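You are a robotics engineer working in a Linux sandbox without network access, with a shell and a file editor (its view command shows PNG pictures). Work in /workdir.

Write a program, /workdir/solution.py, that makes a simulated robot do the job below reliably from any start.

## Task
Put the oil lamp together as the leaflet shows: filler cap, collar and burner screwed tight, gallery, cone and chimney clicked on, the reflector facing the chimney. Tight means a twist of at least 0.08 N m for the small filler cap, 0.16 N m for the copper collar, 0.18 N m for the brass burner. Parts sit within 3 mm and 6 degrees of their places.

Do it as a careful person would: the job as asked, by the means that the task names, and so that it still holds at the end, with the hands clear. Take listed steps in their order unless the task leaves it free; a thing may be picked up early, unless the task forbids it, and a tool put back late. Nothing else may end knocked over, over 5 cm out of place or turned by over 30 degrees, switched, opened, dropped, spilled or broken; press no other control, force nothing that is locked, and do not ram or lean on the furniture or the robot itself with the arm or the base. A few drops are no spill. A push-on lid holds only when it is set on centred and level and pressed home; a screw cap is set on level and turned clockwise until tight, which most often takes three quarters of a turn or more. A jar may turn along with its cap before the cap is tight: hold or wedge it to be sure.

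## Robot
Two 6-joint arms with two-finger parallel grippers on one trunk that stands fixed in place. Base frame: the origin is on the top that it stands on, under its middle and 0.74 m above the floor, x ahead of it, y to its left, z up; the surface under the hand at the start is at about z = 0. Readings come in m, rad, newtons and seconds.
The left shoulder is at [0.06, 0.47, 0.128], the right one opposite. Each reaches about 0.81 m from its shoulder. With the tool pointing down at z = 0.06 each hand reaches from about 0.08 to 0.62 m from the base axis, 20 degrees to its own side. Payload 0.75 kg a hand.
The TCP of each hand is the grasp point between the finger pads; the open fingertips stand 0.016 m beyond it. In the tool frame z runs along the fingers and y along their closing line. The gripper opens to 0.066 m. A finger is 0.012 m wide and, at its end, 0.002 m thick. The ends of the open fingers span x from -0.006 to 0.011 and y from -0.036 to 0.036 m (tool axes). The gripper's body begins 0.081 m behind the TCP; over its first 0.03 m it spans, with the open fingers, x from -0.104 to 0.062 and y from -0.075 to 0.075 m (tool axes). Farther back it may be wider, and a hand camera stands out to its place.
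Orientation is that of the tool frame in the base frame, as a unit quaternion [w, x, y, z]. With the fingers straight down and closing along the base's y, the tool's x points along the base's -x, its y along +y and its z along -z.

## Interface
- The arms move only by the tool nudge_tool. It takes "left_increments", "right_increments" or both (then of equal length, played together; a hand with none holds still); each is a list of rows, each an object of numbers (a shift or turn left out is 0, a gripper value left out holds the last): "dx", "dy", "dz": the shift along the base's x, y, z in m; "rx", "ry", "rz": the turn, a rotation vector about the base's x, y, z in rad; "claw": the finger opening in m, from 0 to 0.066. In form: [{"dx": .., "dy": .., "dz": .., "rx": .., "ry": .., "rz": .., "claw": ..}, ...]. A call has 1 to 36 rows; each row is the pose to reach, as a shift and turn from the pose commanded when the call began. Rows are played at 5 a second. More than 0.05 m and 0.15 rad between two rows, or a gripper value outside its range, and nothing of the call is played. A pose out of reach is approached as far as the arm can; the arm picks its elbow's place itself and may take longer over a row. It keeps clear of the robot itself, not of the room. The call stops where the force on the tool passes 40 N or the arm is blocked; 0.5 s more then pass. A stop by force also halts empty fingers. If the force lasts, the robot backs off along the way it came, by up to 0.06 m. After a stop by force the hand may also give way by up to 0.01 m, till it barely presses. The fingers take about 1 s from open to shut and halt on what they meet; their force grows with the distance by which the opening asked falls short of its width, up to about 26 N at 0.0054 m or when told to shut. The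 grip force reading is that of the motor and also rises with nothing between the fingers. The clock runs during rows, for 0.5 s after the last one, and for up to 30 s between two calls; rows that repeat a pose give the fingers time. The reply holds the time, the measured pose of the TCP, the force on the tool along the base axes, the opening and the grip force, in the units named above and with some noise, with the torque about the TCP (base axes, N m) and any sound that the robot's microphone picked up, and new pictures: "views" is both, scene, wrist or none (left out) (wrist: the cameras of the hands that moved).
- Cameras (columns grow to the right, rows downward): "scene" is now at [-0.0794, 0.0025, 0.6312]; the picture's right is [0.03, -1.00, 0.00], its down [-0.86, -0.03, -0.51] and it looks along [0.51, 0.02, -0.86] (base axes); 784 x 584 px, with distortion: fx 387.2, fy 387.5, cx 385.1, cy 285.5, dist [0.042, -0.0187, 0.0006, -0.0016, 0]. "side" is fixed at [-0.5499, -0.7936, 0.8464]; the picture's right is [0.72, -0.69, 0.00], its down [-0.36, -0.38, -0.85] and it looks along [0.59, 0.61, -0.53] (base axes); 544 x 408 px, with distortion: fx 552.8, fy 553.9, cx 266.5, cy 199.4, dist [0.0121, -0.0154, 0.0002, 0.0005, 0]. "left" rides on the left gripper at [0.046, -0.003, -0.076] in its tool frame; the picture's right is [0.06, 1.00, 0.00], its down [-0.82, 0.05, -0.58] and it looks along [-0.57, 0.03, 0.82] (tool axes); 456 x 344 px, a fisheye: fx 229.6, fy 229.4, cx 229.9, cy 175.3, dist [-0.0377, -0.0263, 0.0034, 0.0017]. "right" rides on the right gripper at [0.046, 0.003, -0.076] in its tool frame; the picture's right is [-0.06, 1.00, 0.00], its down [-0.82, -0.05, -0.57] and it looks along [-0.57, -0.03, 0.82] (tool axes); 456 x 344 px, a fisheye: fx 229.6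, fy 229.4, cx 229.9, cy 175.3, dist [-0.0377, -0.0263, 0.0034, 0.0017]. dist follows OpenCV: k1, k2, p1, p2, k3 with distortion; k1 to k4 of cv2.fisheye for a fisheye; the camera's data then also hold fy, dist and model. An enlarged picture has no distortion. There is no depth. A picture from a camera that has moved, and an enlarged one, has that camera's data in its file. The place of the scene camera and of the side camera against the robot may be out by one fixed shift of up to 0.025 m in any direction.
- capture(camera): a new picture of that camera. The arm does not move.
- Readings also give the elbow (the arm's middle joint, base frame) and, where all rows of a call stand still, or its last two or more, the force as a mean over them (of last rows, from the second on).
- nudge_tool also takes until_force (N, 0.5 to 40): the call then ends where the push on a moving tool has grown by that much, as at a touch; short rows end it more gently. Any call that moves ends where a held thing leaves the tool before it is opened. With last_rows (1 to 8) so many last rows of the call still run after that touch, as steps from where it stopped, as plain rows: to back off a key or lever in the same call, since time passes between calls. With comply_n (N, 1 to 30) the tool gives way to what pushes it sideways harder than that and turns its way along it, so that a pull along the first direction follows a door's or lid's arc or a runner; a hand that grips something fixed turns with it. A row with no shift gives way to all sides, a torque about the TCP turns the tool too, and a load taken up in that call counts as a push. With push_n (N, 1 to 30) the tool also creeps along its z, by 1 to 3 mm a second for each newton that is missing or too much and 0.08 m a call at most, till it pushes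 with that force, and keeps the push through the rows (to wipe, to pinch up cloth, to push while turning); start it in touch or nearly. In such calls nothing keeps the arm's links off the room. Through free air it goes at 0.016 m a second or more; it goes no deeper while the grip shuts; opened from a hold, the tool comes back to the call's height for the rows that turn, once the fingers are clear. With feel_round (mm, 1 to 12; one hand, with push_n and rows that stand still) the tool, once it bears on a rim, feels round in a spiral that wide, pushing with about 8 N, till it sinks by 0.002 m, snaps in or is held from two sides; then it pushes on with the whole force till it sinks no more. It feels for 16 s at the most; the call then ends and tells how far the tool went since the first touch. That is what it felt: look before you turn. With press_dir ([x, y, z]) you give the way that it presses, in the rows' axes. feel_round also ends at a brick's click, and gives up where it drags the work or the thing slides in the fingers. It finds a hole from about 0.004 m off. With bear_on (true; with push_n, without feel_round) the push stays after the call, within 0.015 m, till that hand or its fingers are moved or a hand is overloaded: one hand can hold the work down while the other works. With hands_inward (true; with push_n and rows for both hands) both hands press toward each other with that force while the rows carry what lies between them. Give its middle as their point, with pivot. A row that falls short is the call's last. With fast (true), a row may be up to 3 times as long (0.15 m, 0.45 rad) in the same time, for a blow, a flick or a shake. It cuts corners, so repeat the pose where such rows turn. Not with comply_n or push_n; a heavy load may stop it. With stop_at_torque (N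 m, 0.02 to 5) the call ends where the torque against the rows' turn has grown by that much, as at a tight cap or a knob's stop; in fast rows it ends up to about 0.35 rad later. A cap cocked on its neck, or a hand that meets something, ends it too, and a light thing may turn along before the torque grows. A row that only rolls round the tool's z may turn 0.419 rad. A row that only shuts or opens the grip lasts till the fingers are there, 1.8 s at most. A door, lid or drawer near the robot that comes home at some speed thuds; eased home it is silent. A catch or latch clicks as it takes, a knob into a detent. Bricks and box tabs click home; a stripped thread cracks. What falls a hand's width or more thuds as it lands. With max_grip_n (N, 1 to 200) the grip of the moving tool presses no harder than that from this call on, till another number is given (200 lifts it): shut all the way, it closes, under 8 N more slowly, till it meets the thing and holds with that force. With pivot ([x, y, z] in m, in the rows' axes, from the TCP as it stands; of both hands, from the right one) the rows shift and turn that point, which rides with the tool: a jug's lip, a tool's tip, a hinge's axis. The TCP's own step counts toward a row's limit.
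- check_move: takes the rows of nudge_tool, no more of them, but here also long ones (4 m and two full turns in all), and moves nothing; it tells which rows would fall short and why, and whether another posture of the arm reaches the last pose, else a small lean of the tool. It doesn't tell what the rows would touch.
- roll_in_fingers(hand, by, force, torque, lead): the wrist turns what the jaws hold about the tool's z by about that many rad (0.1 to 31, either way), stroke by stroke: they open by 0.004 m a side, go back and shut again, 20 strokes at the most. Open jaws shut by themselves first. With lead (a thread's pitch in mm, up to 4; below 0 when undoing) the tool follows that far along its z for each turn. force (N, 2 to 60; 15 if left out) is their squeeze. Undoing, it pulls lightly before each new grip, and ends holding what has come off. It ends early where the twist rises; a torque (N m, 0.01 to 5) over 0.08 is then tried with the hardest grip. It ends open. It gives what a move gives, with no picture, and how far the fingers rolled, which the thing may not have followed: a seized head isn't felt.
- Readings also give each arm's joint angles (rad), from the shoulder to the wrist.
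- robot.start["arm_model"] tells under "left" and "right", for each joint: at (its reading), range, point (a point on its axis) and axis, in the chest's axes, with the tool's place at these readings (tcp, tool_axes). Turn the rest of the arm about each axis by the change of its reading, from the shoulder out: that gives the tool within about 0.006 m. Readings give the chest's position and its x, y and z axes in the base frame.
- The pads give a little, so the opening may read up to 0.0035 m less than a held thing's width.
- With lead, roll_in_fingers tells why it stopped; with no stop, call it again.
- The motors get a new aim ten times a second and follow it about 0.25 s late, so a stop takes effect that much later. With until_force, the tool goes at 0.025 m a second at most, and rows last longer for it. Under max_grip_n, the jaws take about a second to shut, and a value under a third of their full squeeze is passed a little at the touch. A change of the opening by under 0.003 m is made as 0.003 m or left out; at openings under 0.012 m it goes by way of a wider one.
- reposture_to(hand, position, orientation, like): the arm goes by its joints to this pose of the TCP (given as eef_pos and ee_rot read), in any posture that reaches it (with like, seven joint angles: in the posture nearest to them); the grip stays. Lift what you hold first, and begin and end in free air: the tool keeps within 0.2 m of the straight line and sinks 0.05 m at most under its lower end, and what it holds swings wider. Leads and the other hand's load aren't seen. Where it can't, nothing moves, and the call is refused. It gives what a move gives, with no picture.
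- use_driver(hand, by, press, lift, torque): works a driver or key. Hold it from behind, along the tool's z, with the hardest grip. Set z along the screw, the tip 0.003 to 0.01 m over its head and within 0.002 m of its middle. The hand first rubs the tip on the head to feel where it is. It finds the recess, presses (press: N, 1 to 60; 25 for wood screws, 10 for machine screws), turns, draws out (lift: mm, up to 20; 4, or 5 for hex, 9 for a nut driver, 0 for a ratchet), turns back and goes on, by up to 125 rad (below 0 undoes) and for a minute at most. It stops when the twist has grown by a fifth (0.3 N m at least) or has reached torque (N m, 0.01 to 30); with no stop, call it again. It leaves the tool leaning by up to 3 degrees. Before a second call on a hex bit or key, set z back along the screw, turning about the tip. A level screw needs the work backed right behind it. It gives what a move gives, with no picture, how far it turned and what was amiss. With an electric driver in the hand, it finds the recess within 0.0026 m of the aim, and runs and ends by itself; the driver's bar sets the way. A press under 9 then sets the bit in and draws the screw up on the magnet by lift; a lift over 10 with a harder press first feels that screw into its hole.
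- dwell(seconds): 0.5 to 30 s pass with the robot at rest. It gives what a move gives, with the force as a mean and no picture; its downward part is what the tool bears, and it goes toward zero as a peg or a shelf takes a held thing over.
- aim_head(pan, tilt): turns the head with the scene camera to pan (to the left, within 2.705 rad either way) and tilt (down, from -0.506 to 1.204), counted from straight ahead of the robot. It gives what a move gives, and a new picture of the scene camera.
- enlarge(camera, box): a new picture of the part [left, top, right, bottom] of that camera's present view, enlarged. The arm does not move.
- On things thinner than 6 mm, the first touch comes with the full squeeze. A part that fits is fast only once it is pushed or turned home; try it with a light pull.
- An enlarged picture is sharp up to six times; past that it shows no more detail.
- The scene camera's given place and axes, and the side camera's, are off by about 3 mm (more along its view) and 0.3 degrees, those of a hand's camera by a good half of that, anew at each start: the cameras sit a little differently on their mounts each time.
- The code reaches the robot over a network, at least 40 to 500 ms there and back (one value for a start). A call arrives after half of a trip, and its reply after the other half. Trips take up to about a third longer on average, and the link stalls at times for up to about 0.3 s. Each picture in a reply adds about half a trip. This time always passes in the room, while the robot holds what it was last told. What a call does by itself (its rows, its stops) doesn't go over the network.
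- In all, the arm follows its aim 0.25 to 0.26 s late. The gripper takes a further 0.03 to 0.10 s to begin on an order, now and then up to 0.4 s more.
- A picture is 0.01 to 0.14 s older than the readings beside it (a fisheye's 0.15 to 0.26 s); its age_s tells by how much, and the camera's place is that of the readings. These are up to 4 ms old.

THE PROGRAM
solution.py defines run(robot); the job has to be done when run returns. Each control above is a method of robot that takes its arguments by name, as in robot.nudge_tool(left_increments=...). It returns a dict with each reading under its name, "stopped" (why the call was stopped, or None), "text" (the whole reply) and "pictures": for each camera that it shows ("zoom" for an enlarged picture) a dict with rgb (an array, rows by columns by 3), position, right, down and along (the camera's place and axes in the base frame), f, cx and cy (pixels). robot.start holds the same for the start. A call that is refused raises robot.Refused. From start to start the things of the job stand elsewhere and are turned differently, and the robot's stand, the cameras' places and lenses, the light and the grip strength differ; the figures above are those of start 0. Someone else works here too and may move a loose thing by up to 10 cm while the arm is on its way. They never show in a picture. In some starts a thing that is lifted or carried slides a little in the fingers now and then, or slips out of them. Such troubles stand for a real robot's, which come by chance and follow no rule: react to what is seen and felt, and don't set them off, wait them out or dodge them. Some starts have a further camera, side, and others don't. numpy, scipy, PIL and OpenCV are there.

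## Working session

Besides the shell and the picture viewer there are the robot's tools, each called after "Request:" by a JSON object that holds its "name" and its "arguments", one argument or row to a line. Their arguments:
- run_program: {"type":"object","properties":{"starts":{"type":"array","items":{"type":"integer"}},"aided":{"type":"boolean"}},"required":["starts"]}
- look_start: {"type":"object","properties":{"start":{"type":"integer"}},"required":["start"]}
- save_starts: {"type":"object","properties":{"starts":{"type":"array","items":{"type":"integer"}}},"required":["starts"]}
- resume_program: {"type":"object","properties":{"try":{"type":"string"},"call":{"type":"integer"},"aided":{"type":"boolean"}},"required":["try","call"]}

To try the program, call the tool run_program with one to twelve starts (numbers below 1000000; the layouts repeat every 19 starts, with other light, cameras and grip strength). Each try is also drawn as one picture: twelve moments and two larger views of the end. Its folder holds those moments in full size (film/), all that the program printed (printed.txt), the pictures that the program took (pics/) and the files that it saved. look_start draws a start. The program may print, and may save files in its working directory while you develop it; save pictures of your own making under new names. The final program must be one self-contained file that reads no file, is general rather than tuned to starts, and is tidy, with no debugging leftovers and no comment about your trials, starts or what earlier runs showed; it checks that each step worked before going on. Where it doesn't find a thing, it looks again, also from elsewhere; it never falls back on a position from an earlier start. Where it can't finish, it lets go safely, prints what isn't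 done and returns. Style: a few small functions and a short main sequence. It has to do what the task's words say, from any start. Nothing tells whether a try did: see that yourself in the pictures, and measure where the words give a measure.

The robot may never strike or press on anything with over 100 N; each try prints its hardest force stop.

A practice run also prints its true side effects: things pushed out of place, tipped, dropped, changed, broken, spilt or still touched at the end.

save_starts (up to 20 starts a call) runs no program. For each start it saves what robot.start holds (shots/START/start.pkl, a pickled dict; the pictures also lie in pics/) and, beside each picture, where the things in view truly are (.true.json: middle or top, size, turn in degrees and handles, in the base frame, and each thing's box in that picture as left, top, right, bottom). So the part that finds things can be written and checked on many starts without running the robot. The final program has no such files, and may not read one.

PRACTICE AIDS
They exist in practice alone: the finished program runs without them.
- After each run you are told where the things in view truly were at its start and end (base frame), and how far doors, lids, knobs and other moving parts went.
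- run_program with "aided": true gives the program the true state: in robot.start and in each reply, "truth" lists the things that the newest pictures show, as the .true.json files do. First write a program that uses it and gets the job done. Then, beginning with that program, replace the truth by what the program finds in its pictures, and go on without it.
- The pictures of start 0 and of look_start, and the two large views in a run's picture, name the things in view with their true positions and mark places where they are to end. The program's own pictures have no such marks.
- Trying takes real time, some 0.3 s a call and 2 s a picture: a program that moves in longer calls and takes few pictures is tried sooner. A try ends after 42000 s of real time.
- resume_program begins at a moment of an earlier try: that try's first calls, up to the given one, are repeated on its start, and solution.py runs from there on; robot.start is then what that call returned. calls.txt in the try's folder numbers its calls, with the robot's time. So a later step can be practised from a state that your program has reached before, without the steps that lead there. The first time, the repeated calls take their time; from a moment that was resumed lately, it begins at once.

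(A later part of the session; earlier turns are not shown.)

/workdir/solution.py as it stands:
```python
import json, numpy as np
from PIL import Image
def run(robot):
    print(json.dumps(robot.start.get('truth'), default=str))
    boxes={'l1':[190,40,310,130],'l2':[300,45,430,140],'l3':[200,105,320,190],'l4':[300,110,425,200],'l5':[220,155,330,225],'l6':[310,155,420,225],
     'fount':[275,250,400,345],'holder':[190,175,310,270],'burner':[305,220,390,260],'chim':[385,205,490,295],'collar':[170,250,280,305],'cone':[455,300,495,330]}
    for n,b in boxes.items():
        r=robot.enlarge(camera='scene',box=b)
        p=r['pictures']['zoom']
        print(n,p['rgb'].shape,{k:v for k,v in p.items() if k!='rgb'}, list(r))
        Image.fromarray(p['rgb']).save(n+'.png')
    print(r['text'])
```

View /workdir/v/a.png

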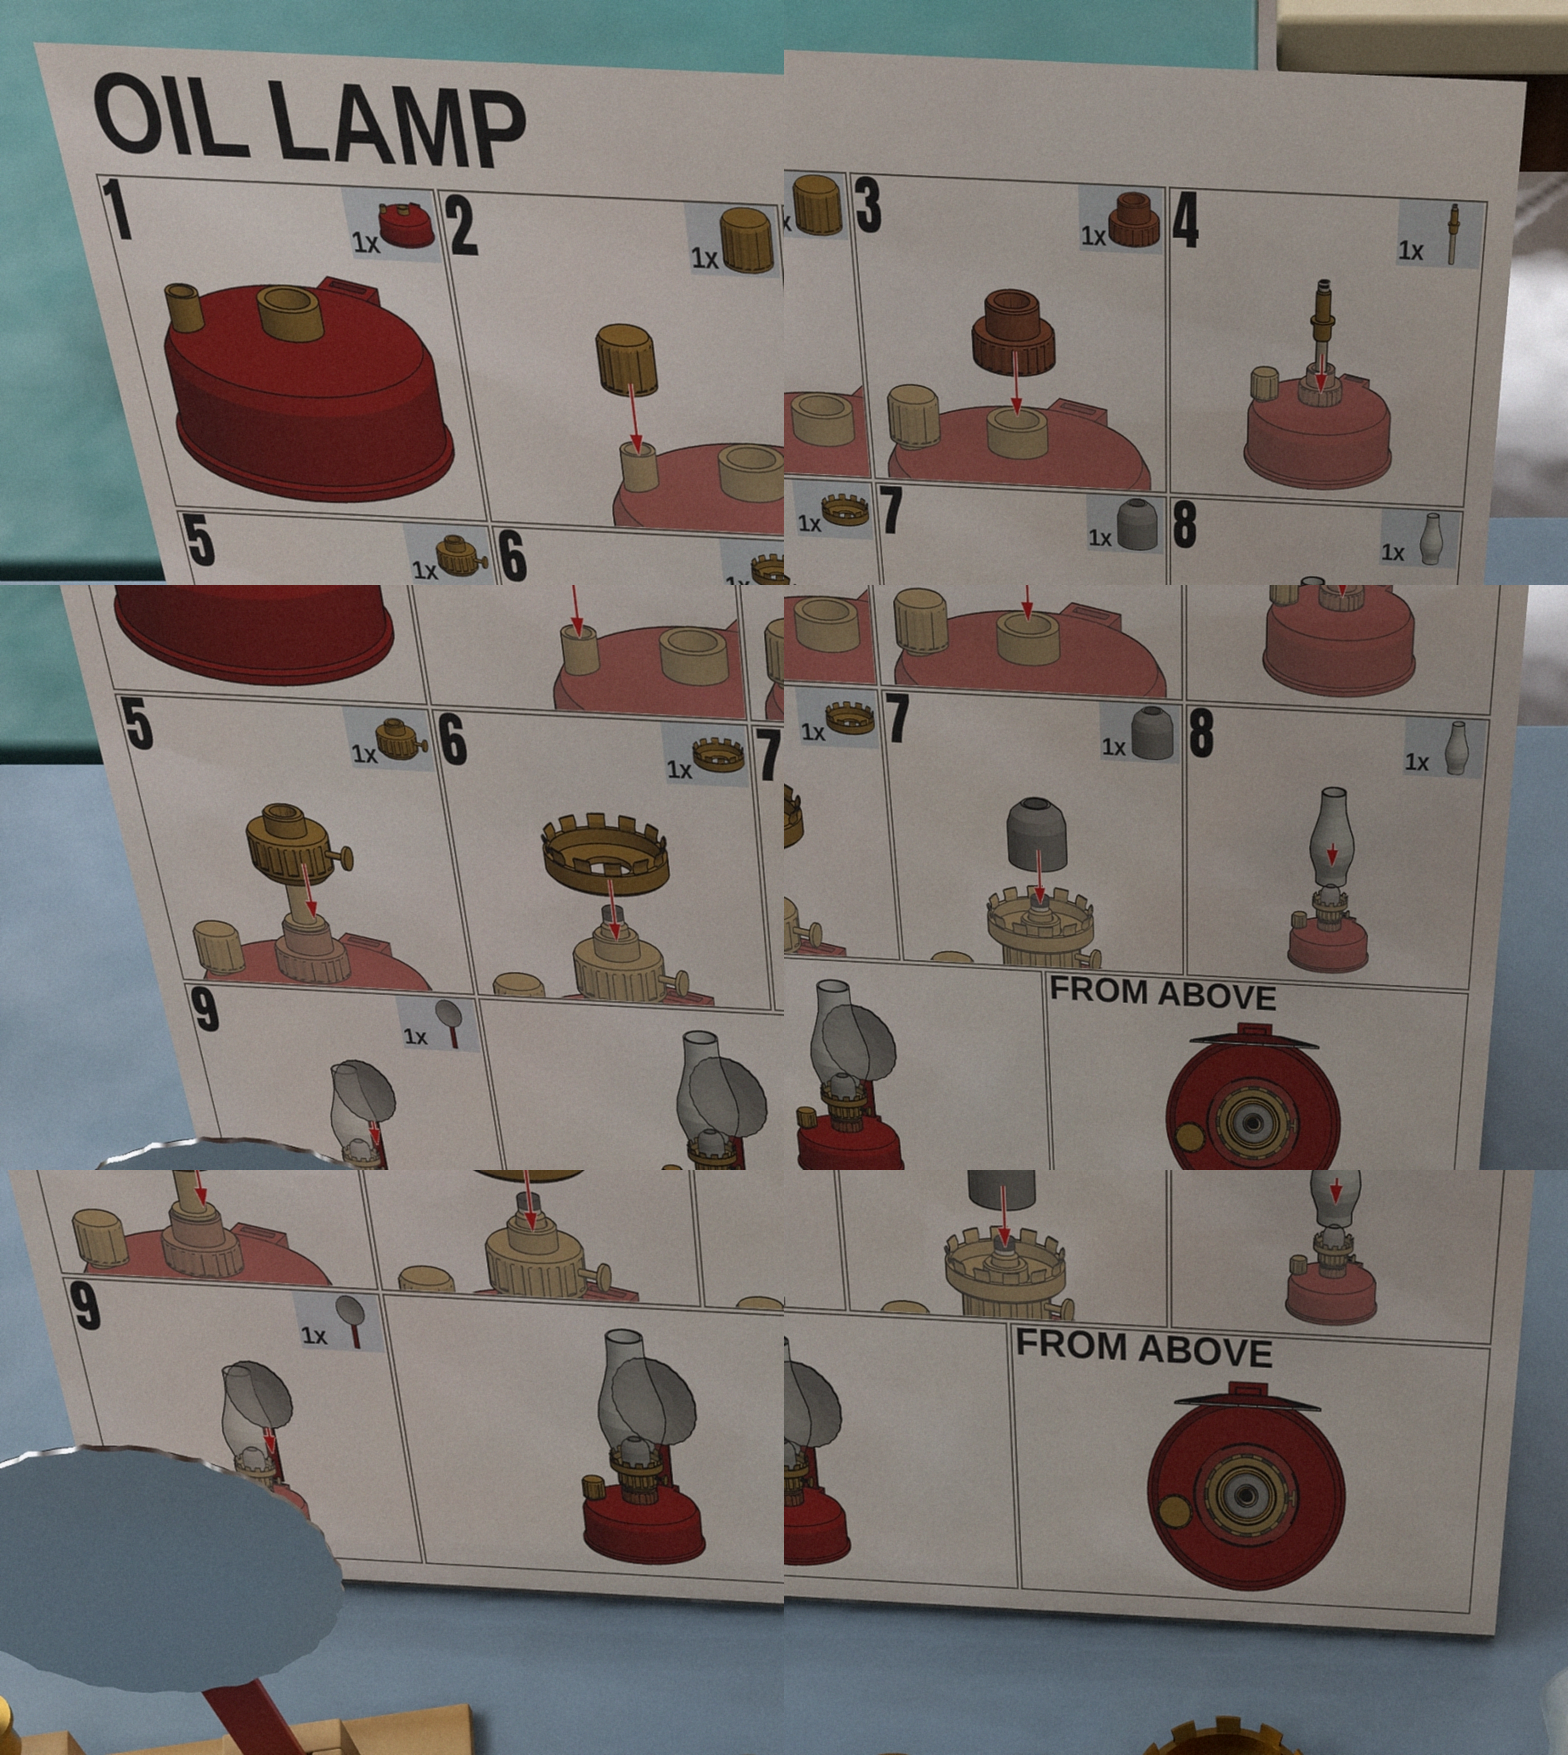

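View /workdir/v/b.png

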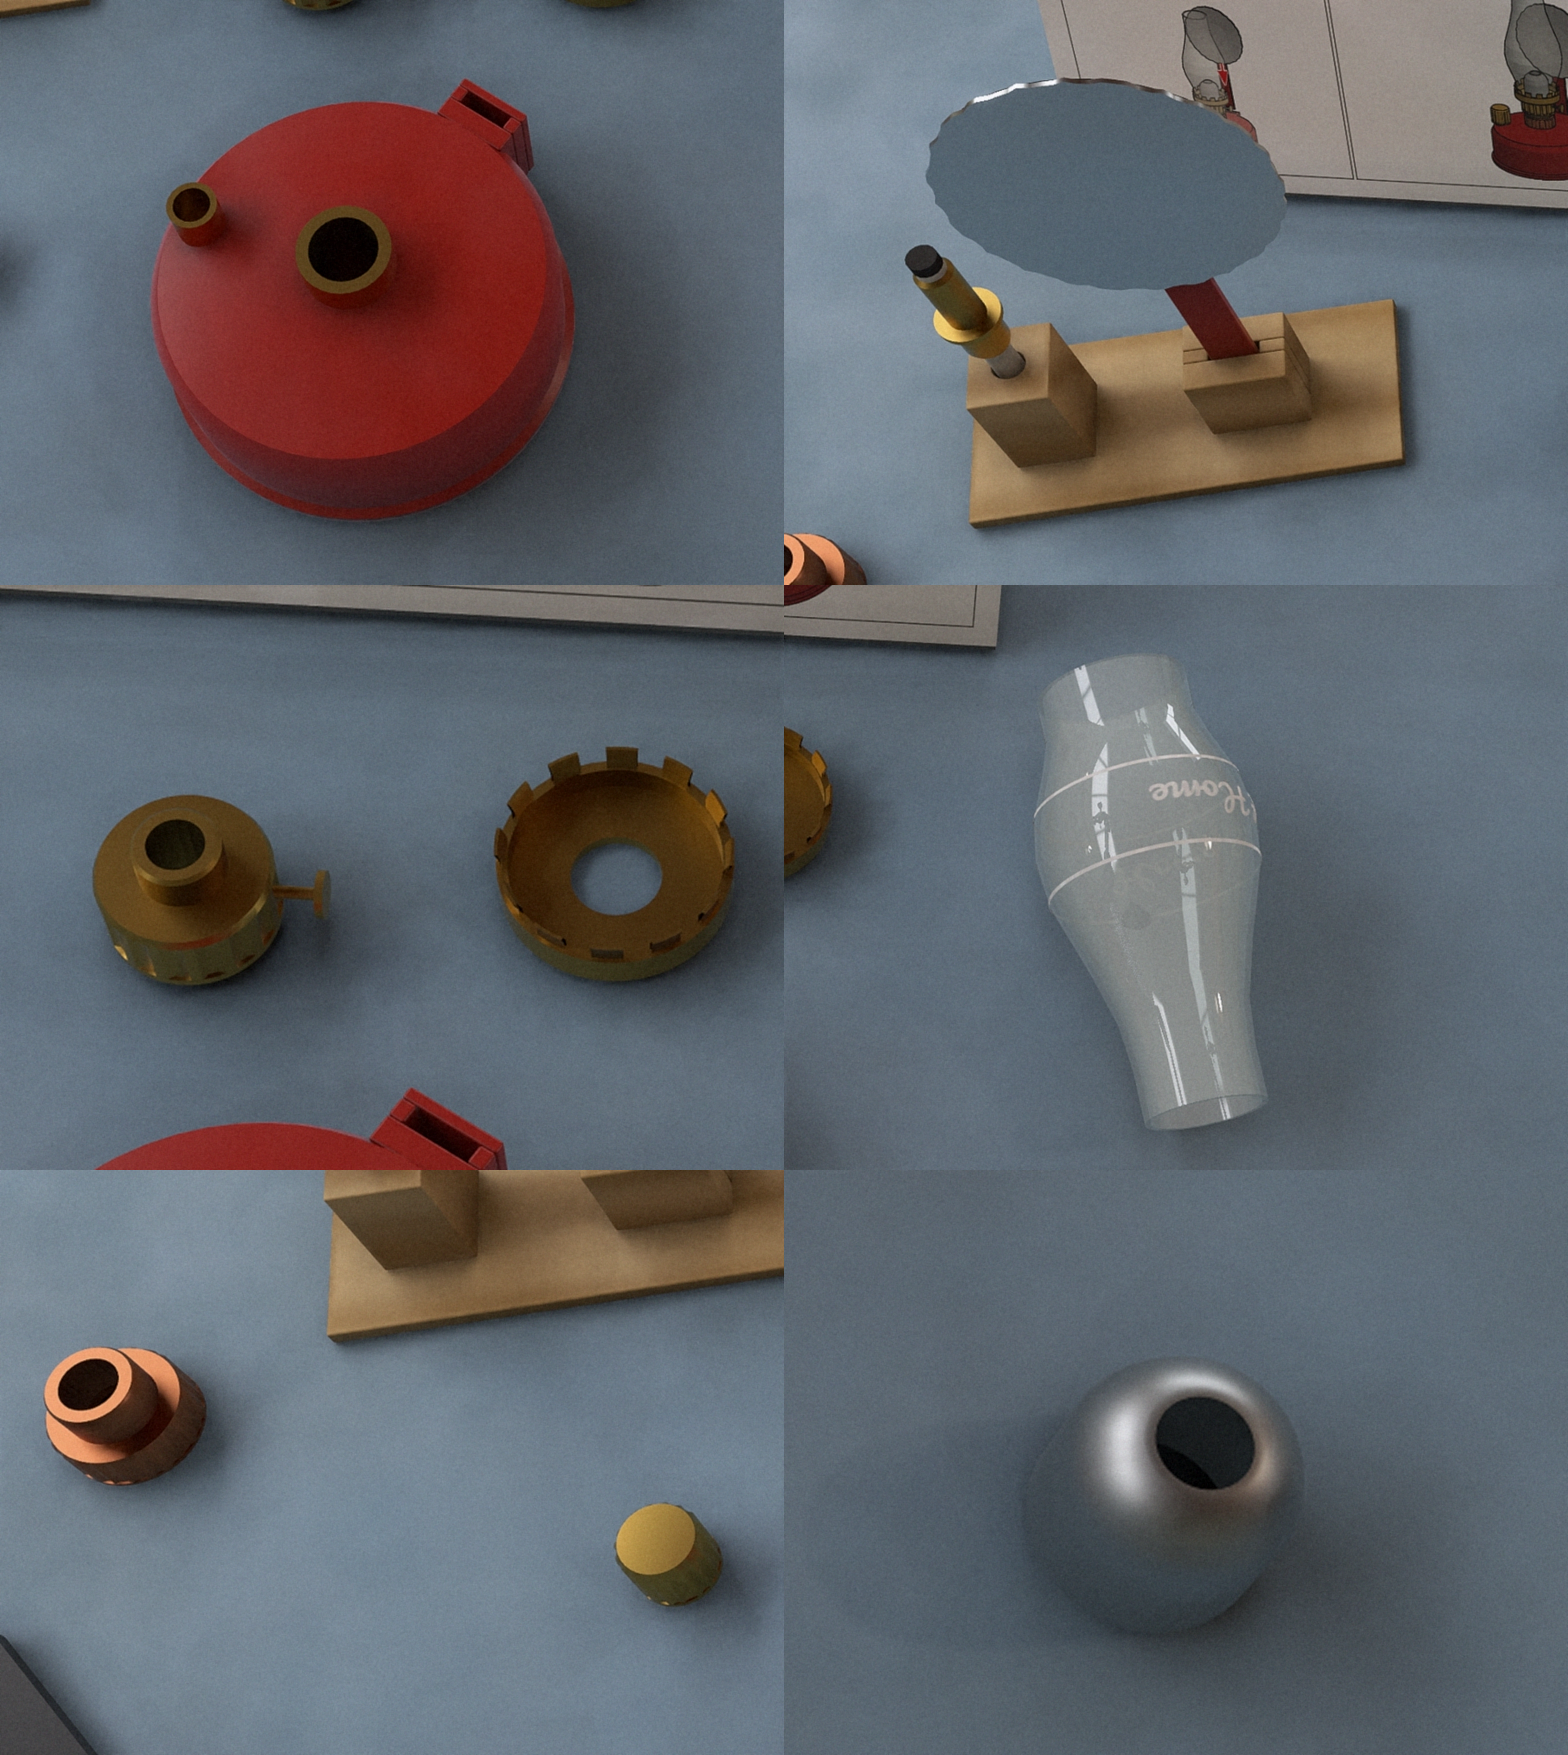

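```bash
cd /workdir; python3 -c "
import json,pickle,numpy as np
np.set_printoptions(precision=4,suppress=True,linewidth=200)
T={}
for s in range(19):
    d={}
    for c in ['side','left','right','scene']:
        try:
            for t in json.load(open(f'shots/{s}/pics/000_{c}.true.json'))['things']:
                if t['name']=='leaflet' and abs(t['centre'][1])>0.4: continue
                d[t['name'].split()[-1]]=t
        except FileNotFoundError: pass
    T[s]=d
    st=pickle.load(open(f'shots/{s}/start.pkl','rb'))
    f=lambda n:'%s(%.0f,%.0f'%(n[:4],d[n]['centre'][0]*100,d[n]['centre'][1]*100)+(',%d)'%d[n]['yaw'] if n in('fount','holder','chimney','leaflet') else ')')
    print(s,' '.join(f(n) for n in ['fount','cap','collar','burner','gallery','cone','chimney','holder','leaflet']))
    p=st['pictures']
    print('    ',list(p),st['chest position'],st['arm_model']['left']['point'][1],st['arm_model']['right']['point'][1],p['scene']['position'],p['scene']['f'],p['left']['f'],p['left']['rgb'].shape,st['head pan, tilt'],st['left_eef_pos'],st['right_eef_pos'], d['fount']['foot_top_z'])
pickle.dump(T,open('truth0.pkl','wb'))
"
```

```text
0 foun(26,-8,-109) cap(17,8) coll(24,12) burn(14,15) gall(7,-17) cone(35,13) chim(31,-27,11) hold(20,30,-66) leaf(52,-2,-85)
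     ['scene', 'right', 'left', 'side'] [-0.0, -0.0002, 0.128] [0.06, 0.47, 0.0] [0.06, -0.47, 0.0] [-0.0794  0.0025  0.6312] 387.2 229.6 (344, 456, 3) [0.031, 1.031] [0.2849, 0.0448, 0.2608] [0.3137, -0.1616, 0.262] [0.0, 0.066]
1 foun(16,9,-124) cap(18,24) coll(23,41) burn(30,11) gall(31,1) cone(12,-20) chim(26,-12,-170) hold(31,28,-80) leaf(49,13,-94)
     ['scene', 'right', 'left', 'side'] [0.0001, 0.0001, 0.1281] [0.06, 0.47, 0.0] [0.06, -0.47, 0.0] [-0.0893 -0.0006  0.6229] 314.7 229.6 (344, 456, 3) [-0.007, 1.14] [0.3301, 0.3768, 0.3232] [0.3007, -0.47, 0.3245] [0.0, 0.066]
2 foun(22,8,-7) cap(35,-3) coll(12,22) burn(24,-24) gall(18,-13) cone(30,-13) chim(41,-34,-56) hold(31,32,-82) leaf(54,4,-78)
     ['scene', 'right', 'left', 'side'] [-0.0, 0.0001, 0.1278] [0.06, 0.47, 0.0] [0.06, -0.47, 0.0] [-0.0803  0.0001  0.6304] 403.3 229.6 (344, 456, 3) [0.002, 1.04] [0.2985, 0.1897, 0.2619] [0.2765, -0.082, 0.2969] [0.0, 0.066]
3 foun(24,-3,-129) cap(18,18) coll(20,24) burn(-0,-12) gall(27,-25) cone(8,-25) chim(38,-25,-34) hold(30,17,-90) leaf(57,-13,-100)
     ['scene', 'right', 'left', 'side'] [-0.0001, -0.0002, 0.128] [0.06, 0.47, 0.0] [0.06, -0.47, 0.0] [-0.0915 -0.0145  0.6224] 398.1 229.6 (344, 456, 3) [-0.208, 1.148] [0.2674, 0.1073, 0.3001] [0.3009, -0.1843, 0.2618] [0.0, 0.066]
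4 foun(32,2,-66) cap(13,20) coll(37,16) burn(10,-25) gall(21,-36) cone(18,-6) chim(33,-23,167) hold(24,26,-121) leaf(59,-1,-86)
     ['scene', 'right', 'left', 'side'] [-0.0, -0.0, 0.1282] [0.06, 0.47, 0.0] [0.06, -0.47, 0.0] [-0.0814  0.0023  0.6294] 319.9 229.6 (344, 456, 3) [0.028, 1.054] [0.3393, 0.0954, 0.2614] [0.2577, -0.1291, 0.3049] [0.0, 0.066]
5 foun(23,5,-109) cap(7,26) coll(39,28) burn(16,-12) gall(43,-30) cone(38,7) chim(26,-22,-162) hold(23,29,-52) leaf(55,11,-91)
     ['scene', 'right', 'left', 'side'] [-0.0001, -0.0001, 0.1281] [0.06, 0.47, 0.0] [0.06, -0.47, 0.0] [-0.0706 -0.0004  0.6404] 318.9 229.6 (344, 456, 3) [-0.003, 0.922] [0.31, 0.1683, 0.262] [0.3273, -0.1304, 0.2613] [0.0, 0.066]
6 foun(23,6,15) cap(8,6) coll(8,24) burn(12,-17) gall(22,-14) cone(31,-8) chim(33,-32,-85) hold(34,30,-96) leaf(51,-1,-82)
     ['scene', 'right', 'left', 'side'] [-0.0001, 0.0, 0.1279] [0.06, 0.47, 0.0] [0.06, -0.47, 0.0] [-0.083   0.0014  0.628 ] 312.3 229.6 (344, 456, 3) [0.017, 1.072] [0.3111, 0.1659, 0.2617] [0.3438, -0.0806, 0.2601] [0.0, 0.066]
7 foun(36,0,23) cap(22,36) coll(46,32) burn(25,-16) gall(18,-3) cone(47,-14) chim(25,-27,-162) hold(30,23,-95) leaf(63,8,-86)
     ['scene', 'right', 'left', 'side'] [-0.0, 0.0, 0.1281] [0.06, 0.47, 0.0] [0.06, -0.47, 0.0] [-0.0789 -0.0012  0.6318] 362.6 229.6 (344, 456, 3) [-0.014, 1.025] [0.2627, 0.1193, 0.3041] [0.3412, -0.0892, 0.2611] [0.0, 0.066]
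8 foun(30,-7,-74) cap(18,34) coll(30,28) burn(5,-12) gall(18,-37) cone(12,-16) chim(35,-34,-78) hold(29,15,-84) leaf(57,-10,-98)
     ['scene', 'right', 'left', 'side'] [-0.0001, 0.0001, 0.128] [0.06, 0.47, 0.0] [0.06, -0.47, 0.0] [-0.0873 -0.0038  0.6245] 381.5 229.6 (344, 456, 3) [-0.052, 1.119] [0.2873, 0.0279, 0.2605] [0.2933, -0.1965, 0.2622] [0.0, 0.066]
9 foun(33,10,-48) cap(11,18) coll(8,26) burn(39,-11) gall(22,-6) cone(25,-17) chim(36,-26,124) hold(40,32,-73) leaf(60,-1,-96)
     ['scene', 'right', 'left', 'side'] [0.0, 0.0002, 0.128] [0.06, 0.47, 0.0] [0.06, -0.47, 0.0] [-0.081  -0.0009  0.6297] 362.3 229.6 (344, 456, 3) [-0.01, 1.049] [0.2957, 0.1938, 0.2614] [0.3431, -0.0845, 0.2611] [0.0, 0.066]
10 foun(25,0,-60) cap(5,31) coll(11,17) burn(8,-18) gall(18,-18) cone(15,-29) chim(35,-22,-108) hold(29,26,-100) leaf(50,13,-101)
     ['scene', 'right', 'left', 'side'] [0.0002, -0.0002, 0.1281] [0.06, 0.47, 0.0] [0.06, -0.47, 0.0] [-0.092  -0.0004  0.621 ] 390.6 229.6 (344, 456, 3) [-0.005, 1.168] [0.3188, 0.1518, 0.2616] [0.3362, -0.1079, 0.2609] [0.0, 0.066]
11 foun(26,-4,-40) cap(13,5) coll(18,24) burn(25,-22) gall(13,-33) cone(11,-9) chim(41,-32,-92) hold(28,25,-90) leaf(56,6,-71)
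     ['scene', 'right', 'left', 'side'] [0.0, -0.0, 0.1281] [0.06, 0.47, 0.0] [0.06, -0.47, 0.0] [-0.0788 -0.0093  0.6323] 331.4 229.6 (344, 456, 3) [-0.113, 1.018] [0.3453, 0.0705, 0.2605] [0.3059, -0.175, 0.2616] [0.0, 0.066]
12 foun(38,2,-15) cap(8,2) coll(21,5) burn(42,-30) gall(24,-22) cone(15,-16) chim(42,-14,166) hold(29,26,-106) leaf(64,-2,-93)
     ['scene', 'right', 'left', 'side'] [-0.0001, 0.0001, 0.1279] [0.06, 0.47, 0.0] [0.06, -0.47, 0.0] [-0.0815  0.0039  0.6294] 327.7 229.6 (344, 456, 3) [0.049, 1.054] [0.2565, 0.1332, 0.3007] [0.3067, -0.1747, 0.3087] [0.0, 0.066]
13 foun(15,-4,-83) cap(17,15) coll(34,8) burn(29,-3) gall(30,-11) cone(7,-18) chim(17,-27,179) hold(22,26,-91) leaf(51,-7,-95)
     ['scene', 'right', 'left', 'side'] [-0.0, 0.0001, 0.1281] [0.06, 0.47, 0.0] [0.06, -0.47, 0.0] [-0.0831  0.0029  0.628 ] 312.6 229.6 (344, 456, 3) [0.037, 1.072] [0.3431, 0.0803, 0.2606] [0.3204, -0.1475, 0.2608] [0.0, 0.066]
14 foun(34,1,149) cap(19,30) coll(28,23) burn(40,-29) gall(19,-6) cone(44,-21) chim(25,-31,92) hold(40,24,-85) leaf(62,-1,-90)
     ['scene', 'right', 'left', 'side'] [0.0001, 0.0, 0.1279] [0.06, 0.47, 0.0] [0.06, -0.47, 0.0] [-0.0881 -0.0142  0.625 ] 314.9 229.6 (344, 456, 3) [-0.195, 1.112] [0.3126, 0.1643, 0.2615] [0.3212, -0.1453, 0.2616] [0.0, 0.066]
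15 foun(33,13,69) cap(37,-2) coll(1,24) burn(28,-4) gall(14,-20) cone(29,-22) chim(39,-18,35) hold(31,32,-65) leaf(57,3,-98)
     ['scene', 'right', 'left', 'side'] [-0.0, 0.0, 0.1282] [0.06, 0.47, 0.0] [0.06, -0.47, 0.0] [-0.0842  0.02    0.6293] 310.4 229.6 (344, 456, 3) [0.258, 1.056] [0.3719, 0.3056, 0.2619] [0.343, -0.0834, 0.2606] [0.0, 0.066]
16 foun(20,-5,-44) cap(0,29) coll(24,20) burn(37,7) gall(38,-22) cone(5,17) chim(13,-27,-157) hold(27,36,-123) leaf(54,6,-88)
     ['scene', 'right', 'left', 'side'] [0.0, -0.0001, 0.128] [0.06, 0.47, 0.0] [0.06, -0.47, 0.0] [-0.0878  0.0065  0.6243] 393.1 229.6 (344, 456, 3) [0.091, 1.121] [0.3154, 0.1585, 0.2614] [0.3141, -0.1612, 0.2613] [0.0, 0.066]
17 foun(28,2,-75) cap(52,23) coll(17,22) burn(34,-13) gall(10,-14) cone(42,-8) chim(33,-26,-142) hold(32,27,-77) leaf(58,-5,-97)
     ['scene', 'right', 'left', 'side'] [-0.0001, 0.0, 0.1279] [0.06, 0.47, 0.0] [0.06, -0.47, 0.0] [-0.0782 -0.0133  0.6334] 322.5 229.6 (344, 456, 3) [-0.162, 1.004] [0.3127, 0.1643, 0.2618] [0.3285, -0.1279, 0.2611] [0.0, 0.066]
18 foun(34,-6,90) cap(22,-7) coll(11,3) burn(26,-33) gall(25,-21) cone(39,-34) chim(6,-25,-159) hold(36,12,-97) leaf(59,-5,-93)
     ['scene', 'right', 'left', 'side'] [0.0, -0.0001, 0.1281] [0.06, 0.47, 0.0] [0.06, -0.47, 0.0] [-0.0878 -0.0222  0.6267] 375.5 229.6 (344, 456, 3) [-0.298, 1.089] [0.2862, 0.0331, 0.261] [0.2681, -0.2305, 0.3246] [0.0, 0.066]
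```

```bash
cd /workdir; cat runs/003_start1/calls.txt | head; ls runs/003_start1/pics | head -20; cat runs/003_start1/pics/001_zoom.json; df -h /workdir; which gcc cc g++; python3 -c "import matplotlib" ; python3 -c "import numba"; python3 --version
```

```text
1 0.2 s enlarge
2 1.1 s enlarge
3 2.0 s enlarge
4 2.9 s enlarge
5 3.7 s enlarge
6 4.6 s enlarge
7 5.5 s enlarge
8 6.4 s enlarge
9 7.3 s enlarge
10 8.3 s enlarge
000_left.json
000_left.png
000_right.json
000_right.png
000_scene.json
000_scene.png
000_side.json
000_side.png
001_zoom.json
001_zoom.png
002_zoom.json
002_zoom.png
003_zoom.json
003_zoom.png
004_zoom.json
004_zoom.png
005_zoom.json
005_zoom.png
006_zoom.json
006_zoom.png
{"position": [-0.0893, -0.0006, 0.6229], "right": [-0.0072, -1.0, 0.0], "down": [-0.9087, 0.0066, -0.4174], "along": [0.4174, -0.003, -0.9087], "f": 2083.0, "cx": 1266.8, "cy": 1593.7, "age_s": 0.033}Filesystem      Size  Used Avail Use% Mounted on
/dev/vda        252G  1.5G   80G   2% /
Python 3.13.15which: no gcc in (/usr/local/sbin:/usr/local/bin:/usr/sbin:/usr/bin:/sbin:/bin)
which: no cc in (/usr/local/sbin:/usr/local/bin:/usr/sbin:/usr/bin:/sbin:/bin)
which: no g++ in (/usr/local/sbin:/usr/local/bin:/usr/sbin:/usr/bin:/sbin:/bin)
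Traceback (most recent call last):
  File "<string>", line 1, in <module>
    import matplotlib
ModuleNotFoundError: No module named 'matplotlib'
Traceback (most recent call last):
  File "<string>", line 1, in <module>
    import numba
ModuleNotFoundError: No module named 'numba'
```

```bash
cd /workdir; mkdir -p exp; cat > exp/base.py <<'E'
import json, pickle, numpy as np
from scipy.spatial.transform import Rotation as Rot
np.set_printoptions(precision=4,suppress=True,linewidth=200)
class Log:
    def __init__(s,robot):
        s.r=robot; s.start=robot.start; s.Refused=robot.Refused; s.n=0
        s.f=open('log.pkl','wb'); s.save('start',{},robot.start)
    def save(s,name,kw,rep):
        d=dict(rep)
        d['pictures']={c:{k:v for k,v in p.items() if k!='rgb'} for c,p in rep.get('pictures',{}).items()}
        pickle.dump((s.n,name,kw,d),s.f); s.f.flush()
    def __getattr__(s,name):
        fn=getattr(s.r,name)
        def call(**kw):
            s.n+=1
            rep=fn(**kw); s.save(name,kw,rep); return rep
        return call
def quat(q): return Rot.from_quat([q[1],q[2],q[3],q[0]]).as_matrix()
def rv(v): return Rot.from_rotvec(v).as_matrix()
def logr(R): return Rot.from_matrix(R).as_rotvec()
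def down(yaw): return rv([0,0,yaw])@np.diag([-1.,1,-1])
def row(d,r=(0,0,0),claw=None):
    o=dict(zip(('dx','dy','dz','rx','ry','rz'),map(float,list(d)+list(r))))
    if claw is not None: o['claw']=float(claw)
    return o
class Arm:
    def __init__(s,robot,side):
        s.robot=robot; s.side=side; s.read(robot.start); s.cp=s.p.copy(); s.cR=s.R.copy()
    def read(s,r):
        s.last=r
        s.p=np.array(r[s.side+'_eef_pos']); s.R=quat(r[s.side+'_ee_rot']); s.q=np.array(r[s.side+'_joint angles'])
        s.F=np.array(r[s.side+'_force']); s.M=np.array(r[s.side+'_moment']); s.op=r[s.side+'_opening']; s.gf=r[s.side+'_grip_force']
    def rows(s,rows,**kw):
        r=s.robot.nudge_tool(**{s.side+'_increments':rows},**kw); s.read(r)
        if r['stopped'] is None:
            l=rows[-1]; s.cp=s.cp+[l.get(k,0) for k in('dx','dy','dz')]; s.cR=rv([l.get(k,0) for k in('rx','ry','rz')])@s.cR
        else:
            print('STOP',r['stopped']); s.cp=s.p.copy(); s.cR=s.R.copy()
        return r
    def go(s,p=None,R=None,step=0.03,claw=None,hold=0,**kw):
        d=np.zeros(3) if p is None else np.array(p)-s.cp; w=np.zeros(3) if R is None else logr(R@s.cR.T)
        n=min(36-hold,max(1,int(np.ceil(max(np.linalg.norm(d)/step,np.linalg.norm(w)/0.14)))))
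        return s.rows([row(d*k/n,w*k/n,claw) for k in list(range(1,n+1))+[n]*hold],**kw)
    def show(s,t=''):
        print(t,'t=%.1f'%s.last['time_s'],'p',s.p*1000,'err',(s.p-s.cp)*1000,'rot',np.degrees(logr(s.R@s.cR.T)).round(2),'F',s.F,'M',s.M,'op',s.op,s.gf)
def project(pic,P):
    d=np.atleast_2d(P)-pic['position']
    x,y,z=d@pic['right'],d@pic['down'],d@pic['along']
    k=pic.get('dist'); 
    if pic.get('model')=='fisheye':
        r=np.hypot(x,y)+1e-12; t=np.arctan2(r,z); td=t*(1+k[0]*t**2+k[1]*t**4+k[2]*t**6+k[3]*t**8); u,v=x/r*td,y/r*td
    else:
        u,v=x/z,y/z
        if k is not None:
            r2=u*u+v*v; g=1+k[0]*r2+k[1]*r2**2+k[4]*r2**3
            u,v=u*g+2*k[2]*u*v+k[3]*(r2+2*u*u),v*g+k[2]*(r2+2*v*v)+2*k[3]*u*v
    return np.stack([pic['cx']+pic['f']*u,pic['cy']+pic.get('fy',pic['f'])*v],-1)
def truth(r):
    return {t['name'].split()[-1]:t for t in r['truth'] if not(t['name']=='leaflet' and abs(t['centre'][1])>.5)}
E
cat > exp/e1.py <<'E'
def run(robot):
    robot=Log(robot)
    A=Arm(robot,'right')
    r=A.go(hold=2); A.show('hold'); print(r['text'])
    A.go([0.2,-0.1,0.16],down(0)); A.show('go')
    A.go(hold=3); A.show('hold')
    for ax in range(3):
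        for sg in (1,-1):
            for i in range(8):
                d=np.zeros(3); d[ax]=sg*0.0015
                A.go(A.cp+d); A.show(f'ax{ax} {sg}')
    # dither
    for rep in range(4):
        A.go(A.cp+np.random.RandomState(rep).uniform(-.02,.02,3)); A.show('go')
        rows=[]
        for k in range(12):
            a=0.006*(1-k/12); rows.append(row(a*np.array([np.cos(k*np.pi/2),np.sin(k*np.pi/2),(-1)**(k//2)*.7])))
        A.rows(rows+[row([0,0,0])]); A.show('dither')
    r=robot.check_move(right_increments=[row([0.4,0.3,0])]); print(r)
E
cat exp/base.py exp/e1.py > solution.py
```

```text
(no output)
```

Request:
{"name": "run_program", "arguments": {
  "starts": [1]
}}

```text
start 1: the program ran to its end; ended at 82 s after 60 calls; force stops 0; side effects: none; picture: runs/004_start1/film.png
truly, at the start (base frame, m): lamp fount middle [0.161, 0.088, 0.033], turned -124.0 degrees; lamp wick middle [0.299, 0.33, 0.056], turned -80.0 degrees; tin reflector middle [0.305, 0.256, 0.097], turned -80.0 degrees; small filler cap middle [0.184, 0.238, 0.01], turned 98.0 degrees; copper collar middle [0.231, 0.407, 0.013], turned 95.0 degrees; brass burner middle [0.301, 0.112, 0.017], turned -95.0 degrees; pronged gallery middle [0.312, 0.014, 0.007], turned -3.0 degrees; flame cone middle [0.121, -0.197, 0.016], turned -158.0 degrees; glass chimney middle [0.259, -0.123, 0.034], turned -170.0 degrees; wick holder middle [0.307, 0.285, 0.023], turned -80.0 degrees; leaflet middle [0.492, 0.126, 0.133], turned -94.0 degrees; leaflet middle [0.43, -0.731, 0.133], turned 0.0 degrees
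truly, at the end (base frame, m): lamp fount middle [0.161, 0.088, 0.033], turned -124.0 degrees; lamp wick middle [0.299, 0.33, 0.056], turned -80.0 degrees; tin reflector middle [0.305, 0.256, 0.097], turned -80.0 degrees; small filler cap middle [0.184, 0.238, 0.01], turned 98.0 degrees; copper collar middle [0.231, 0.407, 0.013], turned 95.0 degrees; brass burner middle [0.301, 0.112, 0.017], turned -95.0 degrees; pronged gallery middle [0.312, 0.014, 0.007], turned -3.0 degrees; flame cone middle [0.121, -0.197, 0.016], turned -158.0 degrees; glass chimney middle [0.259, -0.123, 0.034], turned -170.0 degrees; wick holder middle [0.307, 0.285, 0.023], turned -80.0 degrees; leaflet middle [0.492, 0.126, 0.133], turned -94.0 degrees
10.2] rot [-1.95  0.11  0.  ] F [ 0.   2.2 -0.2] M [-0.05  0.06  0.02] op 0.0661 0.1
ax2 -1 t=55.8 p [ 198.3 -100.9  160.3] err [-1.7 -0.9 -8.7] rot [-1.95  0.11  0.  ] F [0.2 2.7 0. ] M [-0.12  0.09  0.01] op 0.0661 0.2
ax2 -1 t=56.9 p [198.6 -99.9 160.1] err [-1.4  0.1 -7.4] rot [-1.49  0.    0.  ] F [1.1 4.8 0.5] M [-0.12  0.07  0.05] op 0.0661 0.1
ax2 -1 t=58.2 p [198.8 -99.9 159.6] err [-1.2  0.1 -6.4] rot [-1.49  0.    0.  ] F [1.8 3.7 0.8] M [-0.08  0.11 -0.04] op 0.0661 0.1
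ax2 -1 t=59.3 p [198.7 -99.6 158.7] err [-1.3  0.4 -5.8] rot [-1.38 -0.11  0.  ] F [1.3 3.1 1.3] M [-0.06  0.1   0.03] op 0.0661 0.0
ax2 -1 t=60.4 p [198.6 -99.6 157.8] err [-1.4  0.4 -5.2] rot [-1.38 -0.11  0.  ] F [1.  4.1 1. ] M [-0.16  0.08 -0.02] op 0.0661 0.1
ax2 -1 t=61.5 p [198.6 -99.7 156.9] err [-1.4  0.3 -4.6] rot [-1.38 -0.11  0.  ] F [1.9 4.3 1.1] M [-0.15  0.07 -0.02] op 0.0661 0.1
ax2 -1 t=62.7 p [198.6 -99.8 155.5] err [-1.4  0.2 -4.5] rot [-1.26 -0.11  0.  ] F [1.3 5.4 0.9] M [-0.09  0.07  0.01] op 0.0661 0.0
go t=63.9 p [200.7 -94.9 161.2] err [-1.2525 -3.5076 -2.9105] rot [-0.8  -0.34  0.  ] F [-1.8 -5.  -2.1] M [ 0.11  0.01 -0.02] op 0.0661 0.0
dither t=67.4 p [200.2 -92.  160.5] err [-1.7525 -0.6076 -3.6105] rot [-1.03 -0.23  0.  ] F [-0.1  1.5  1. ] M [-0.08  0.06  0.  ] op 0.0661 0.1
go t=68.7 p [197.9 -83.7 145.8] err [-0.7334 -1.1206  1.6849] rot [-0.46 -0.46 -0.11] F [ 0.4 -0.3  2.6] M [-0.12  0.09 -0.04] op 0.0661 0.0
dither t=72.2 p [197.2 -84.  139.6] err [-1.4334 -1.4206 -4.5151] rot [-1.15 -0.23  0.  ] F [ 1.1  1.4 -0.2] M [ 0.    0.01 -0.01] op 0.0661 0.0
go t=73.4 p [ 194.1 -100.   138.7] err [-1.9732  1.5424 -7.4016] rot [-1.6   0.   -0.11] F [2.  4.5 0.4] M [-0.09  0.09 -0.06] op 0.0661 0.0
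dither t=77.0 p [ 193.9 -103.9  139.9] err [-2.1732 -2.3576 -6.2016] rot [-1.38 -0.11  0.  ] F [-0.3  0.8 -0.1] M [0.01 0.04 0.03] op 0.0661 0.0
go t=78.2 p [195.7 -99.1 134.8] err [-2.4051 -5.8835 -2.9378] rot [-1.15 -0.23 -0.11] F [-1.6 -2.6 -1.2] M [-0.1   0.07  0.03] op 0.0661 0.0
dither t=81.7 p [195.6 -94.8 132.8] err [-2.5051 -1.5835 -4.9378] rot [-1.15 -0.23  0.  ] F [0.  0.7 0.2] M [-0.01  0.04 -0.01] op 0.0661 0.0
{'stopped': None, 'text': 'right hand would fall short: row 1 (row 1: the arm is stretched; short by 0.311 m and 0.0 rad; no clear posture reaches the last pose from here)', 'right hand would fall short': 'row 1 (row 1: the arm is stretched; short by 0.311 m and 0.0 rad; no clear posture reaches the last pose from here)', 'pictures': {}}
```

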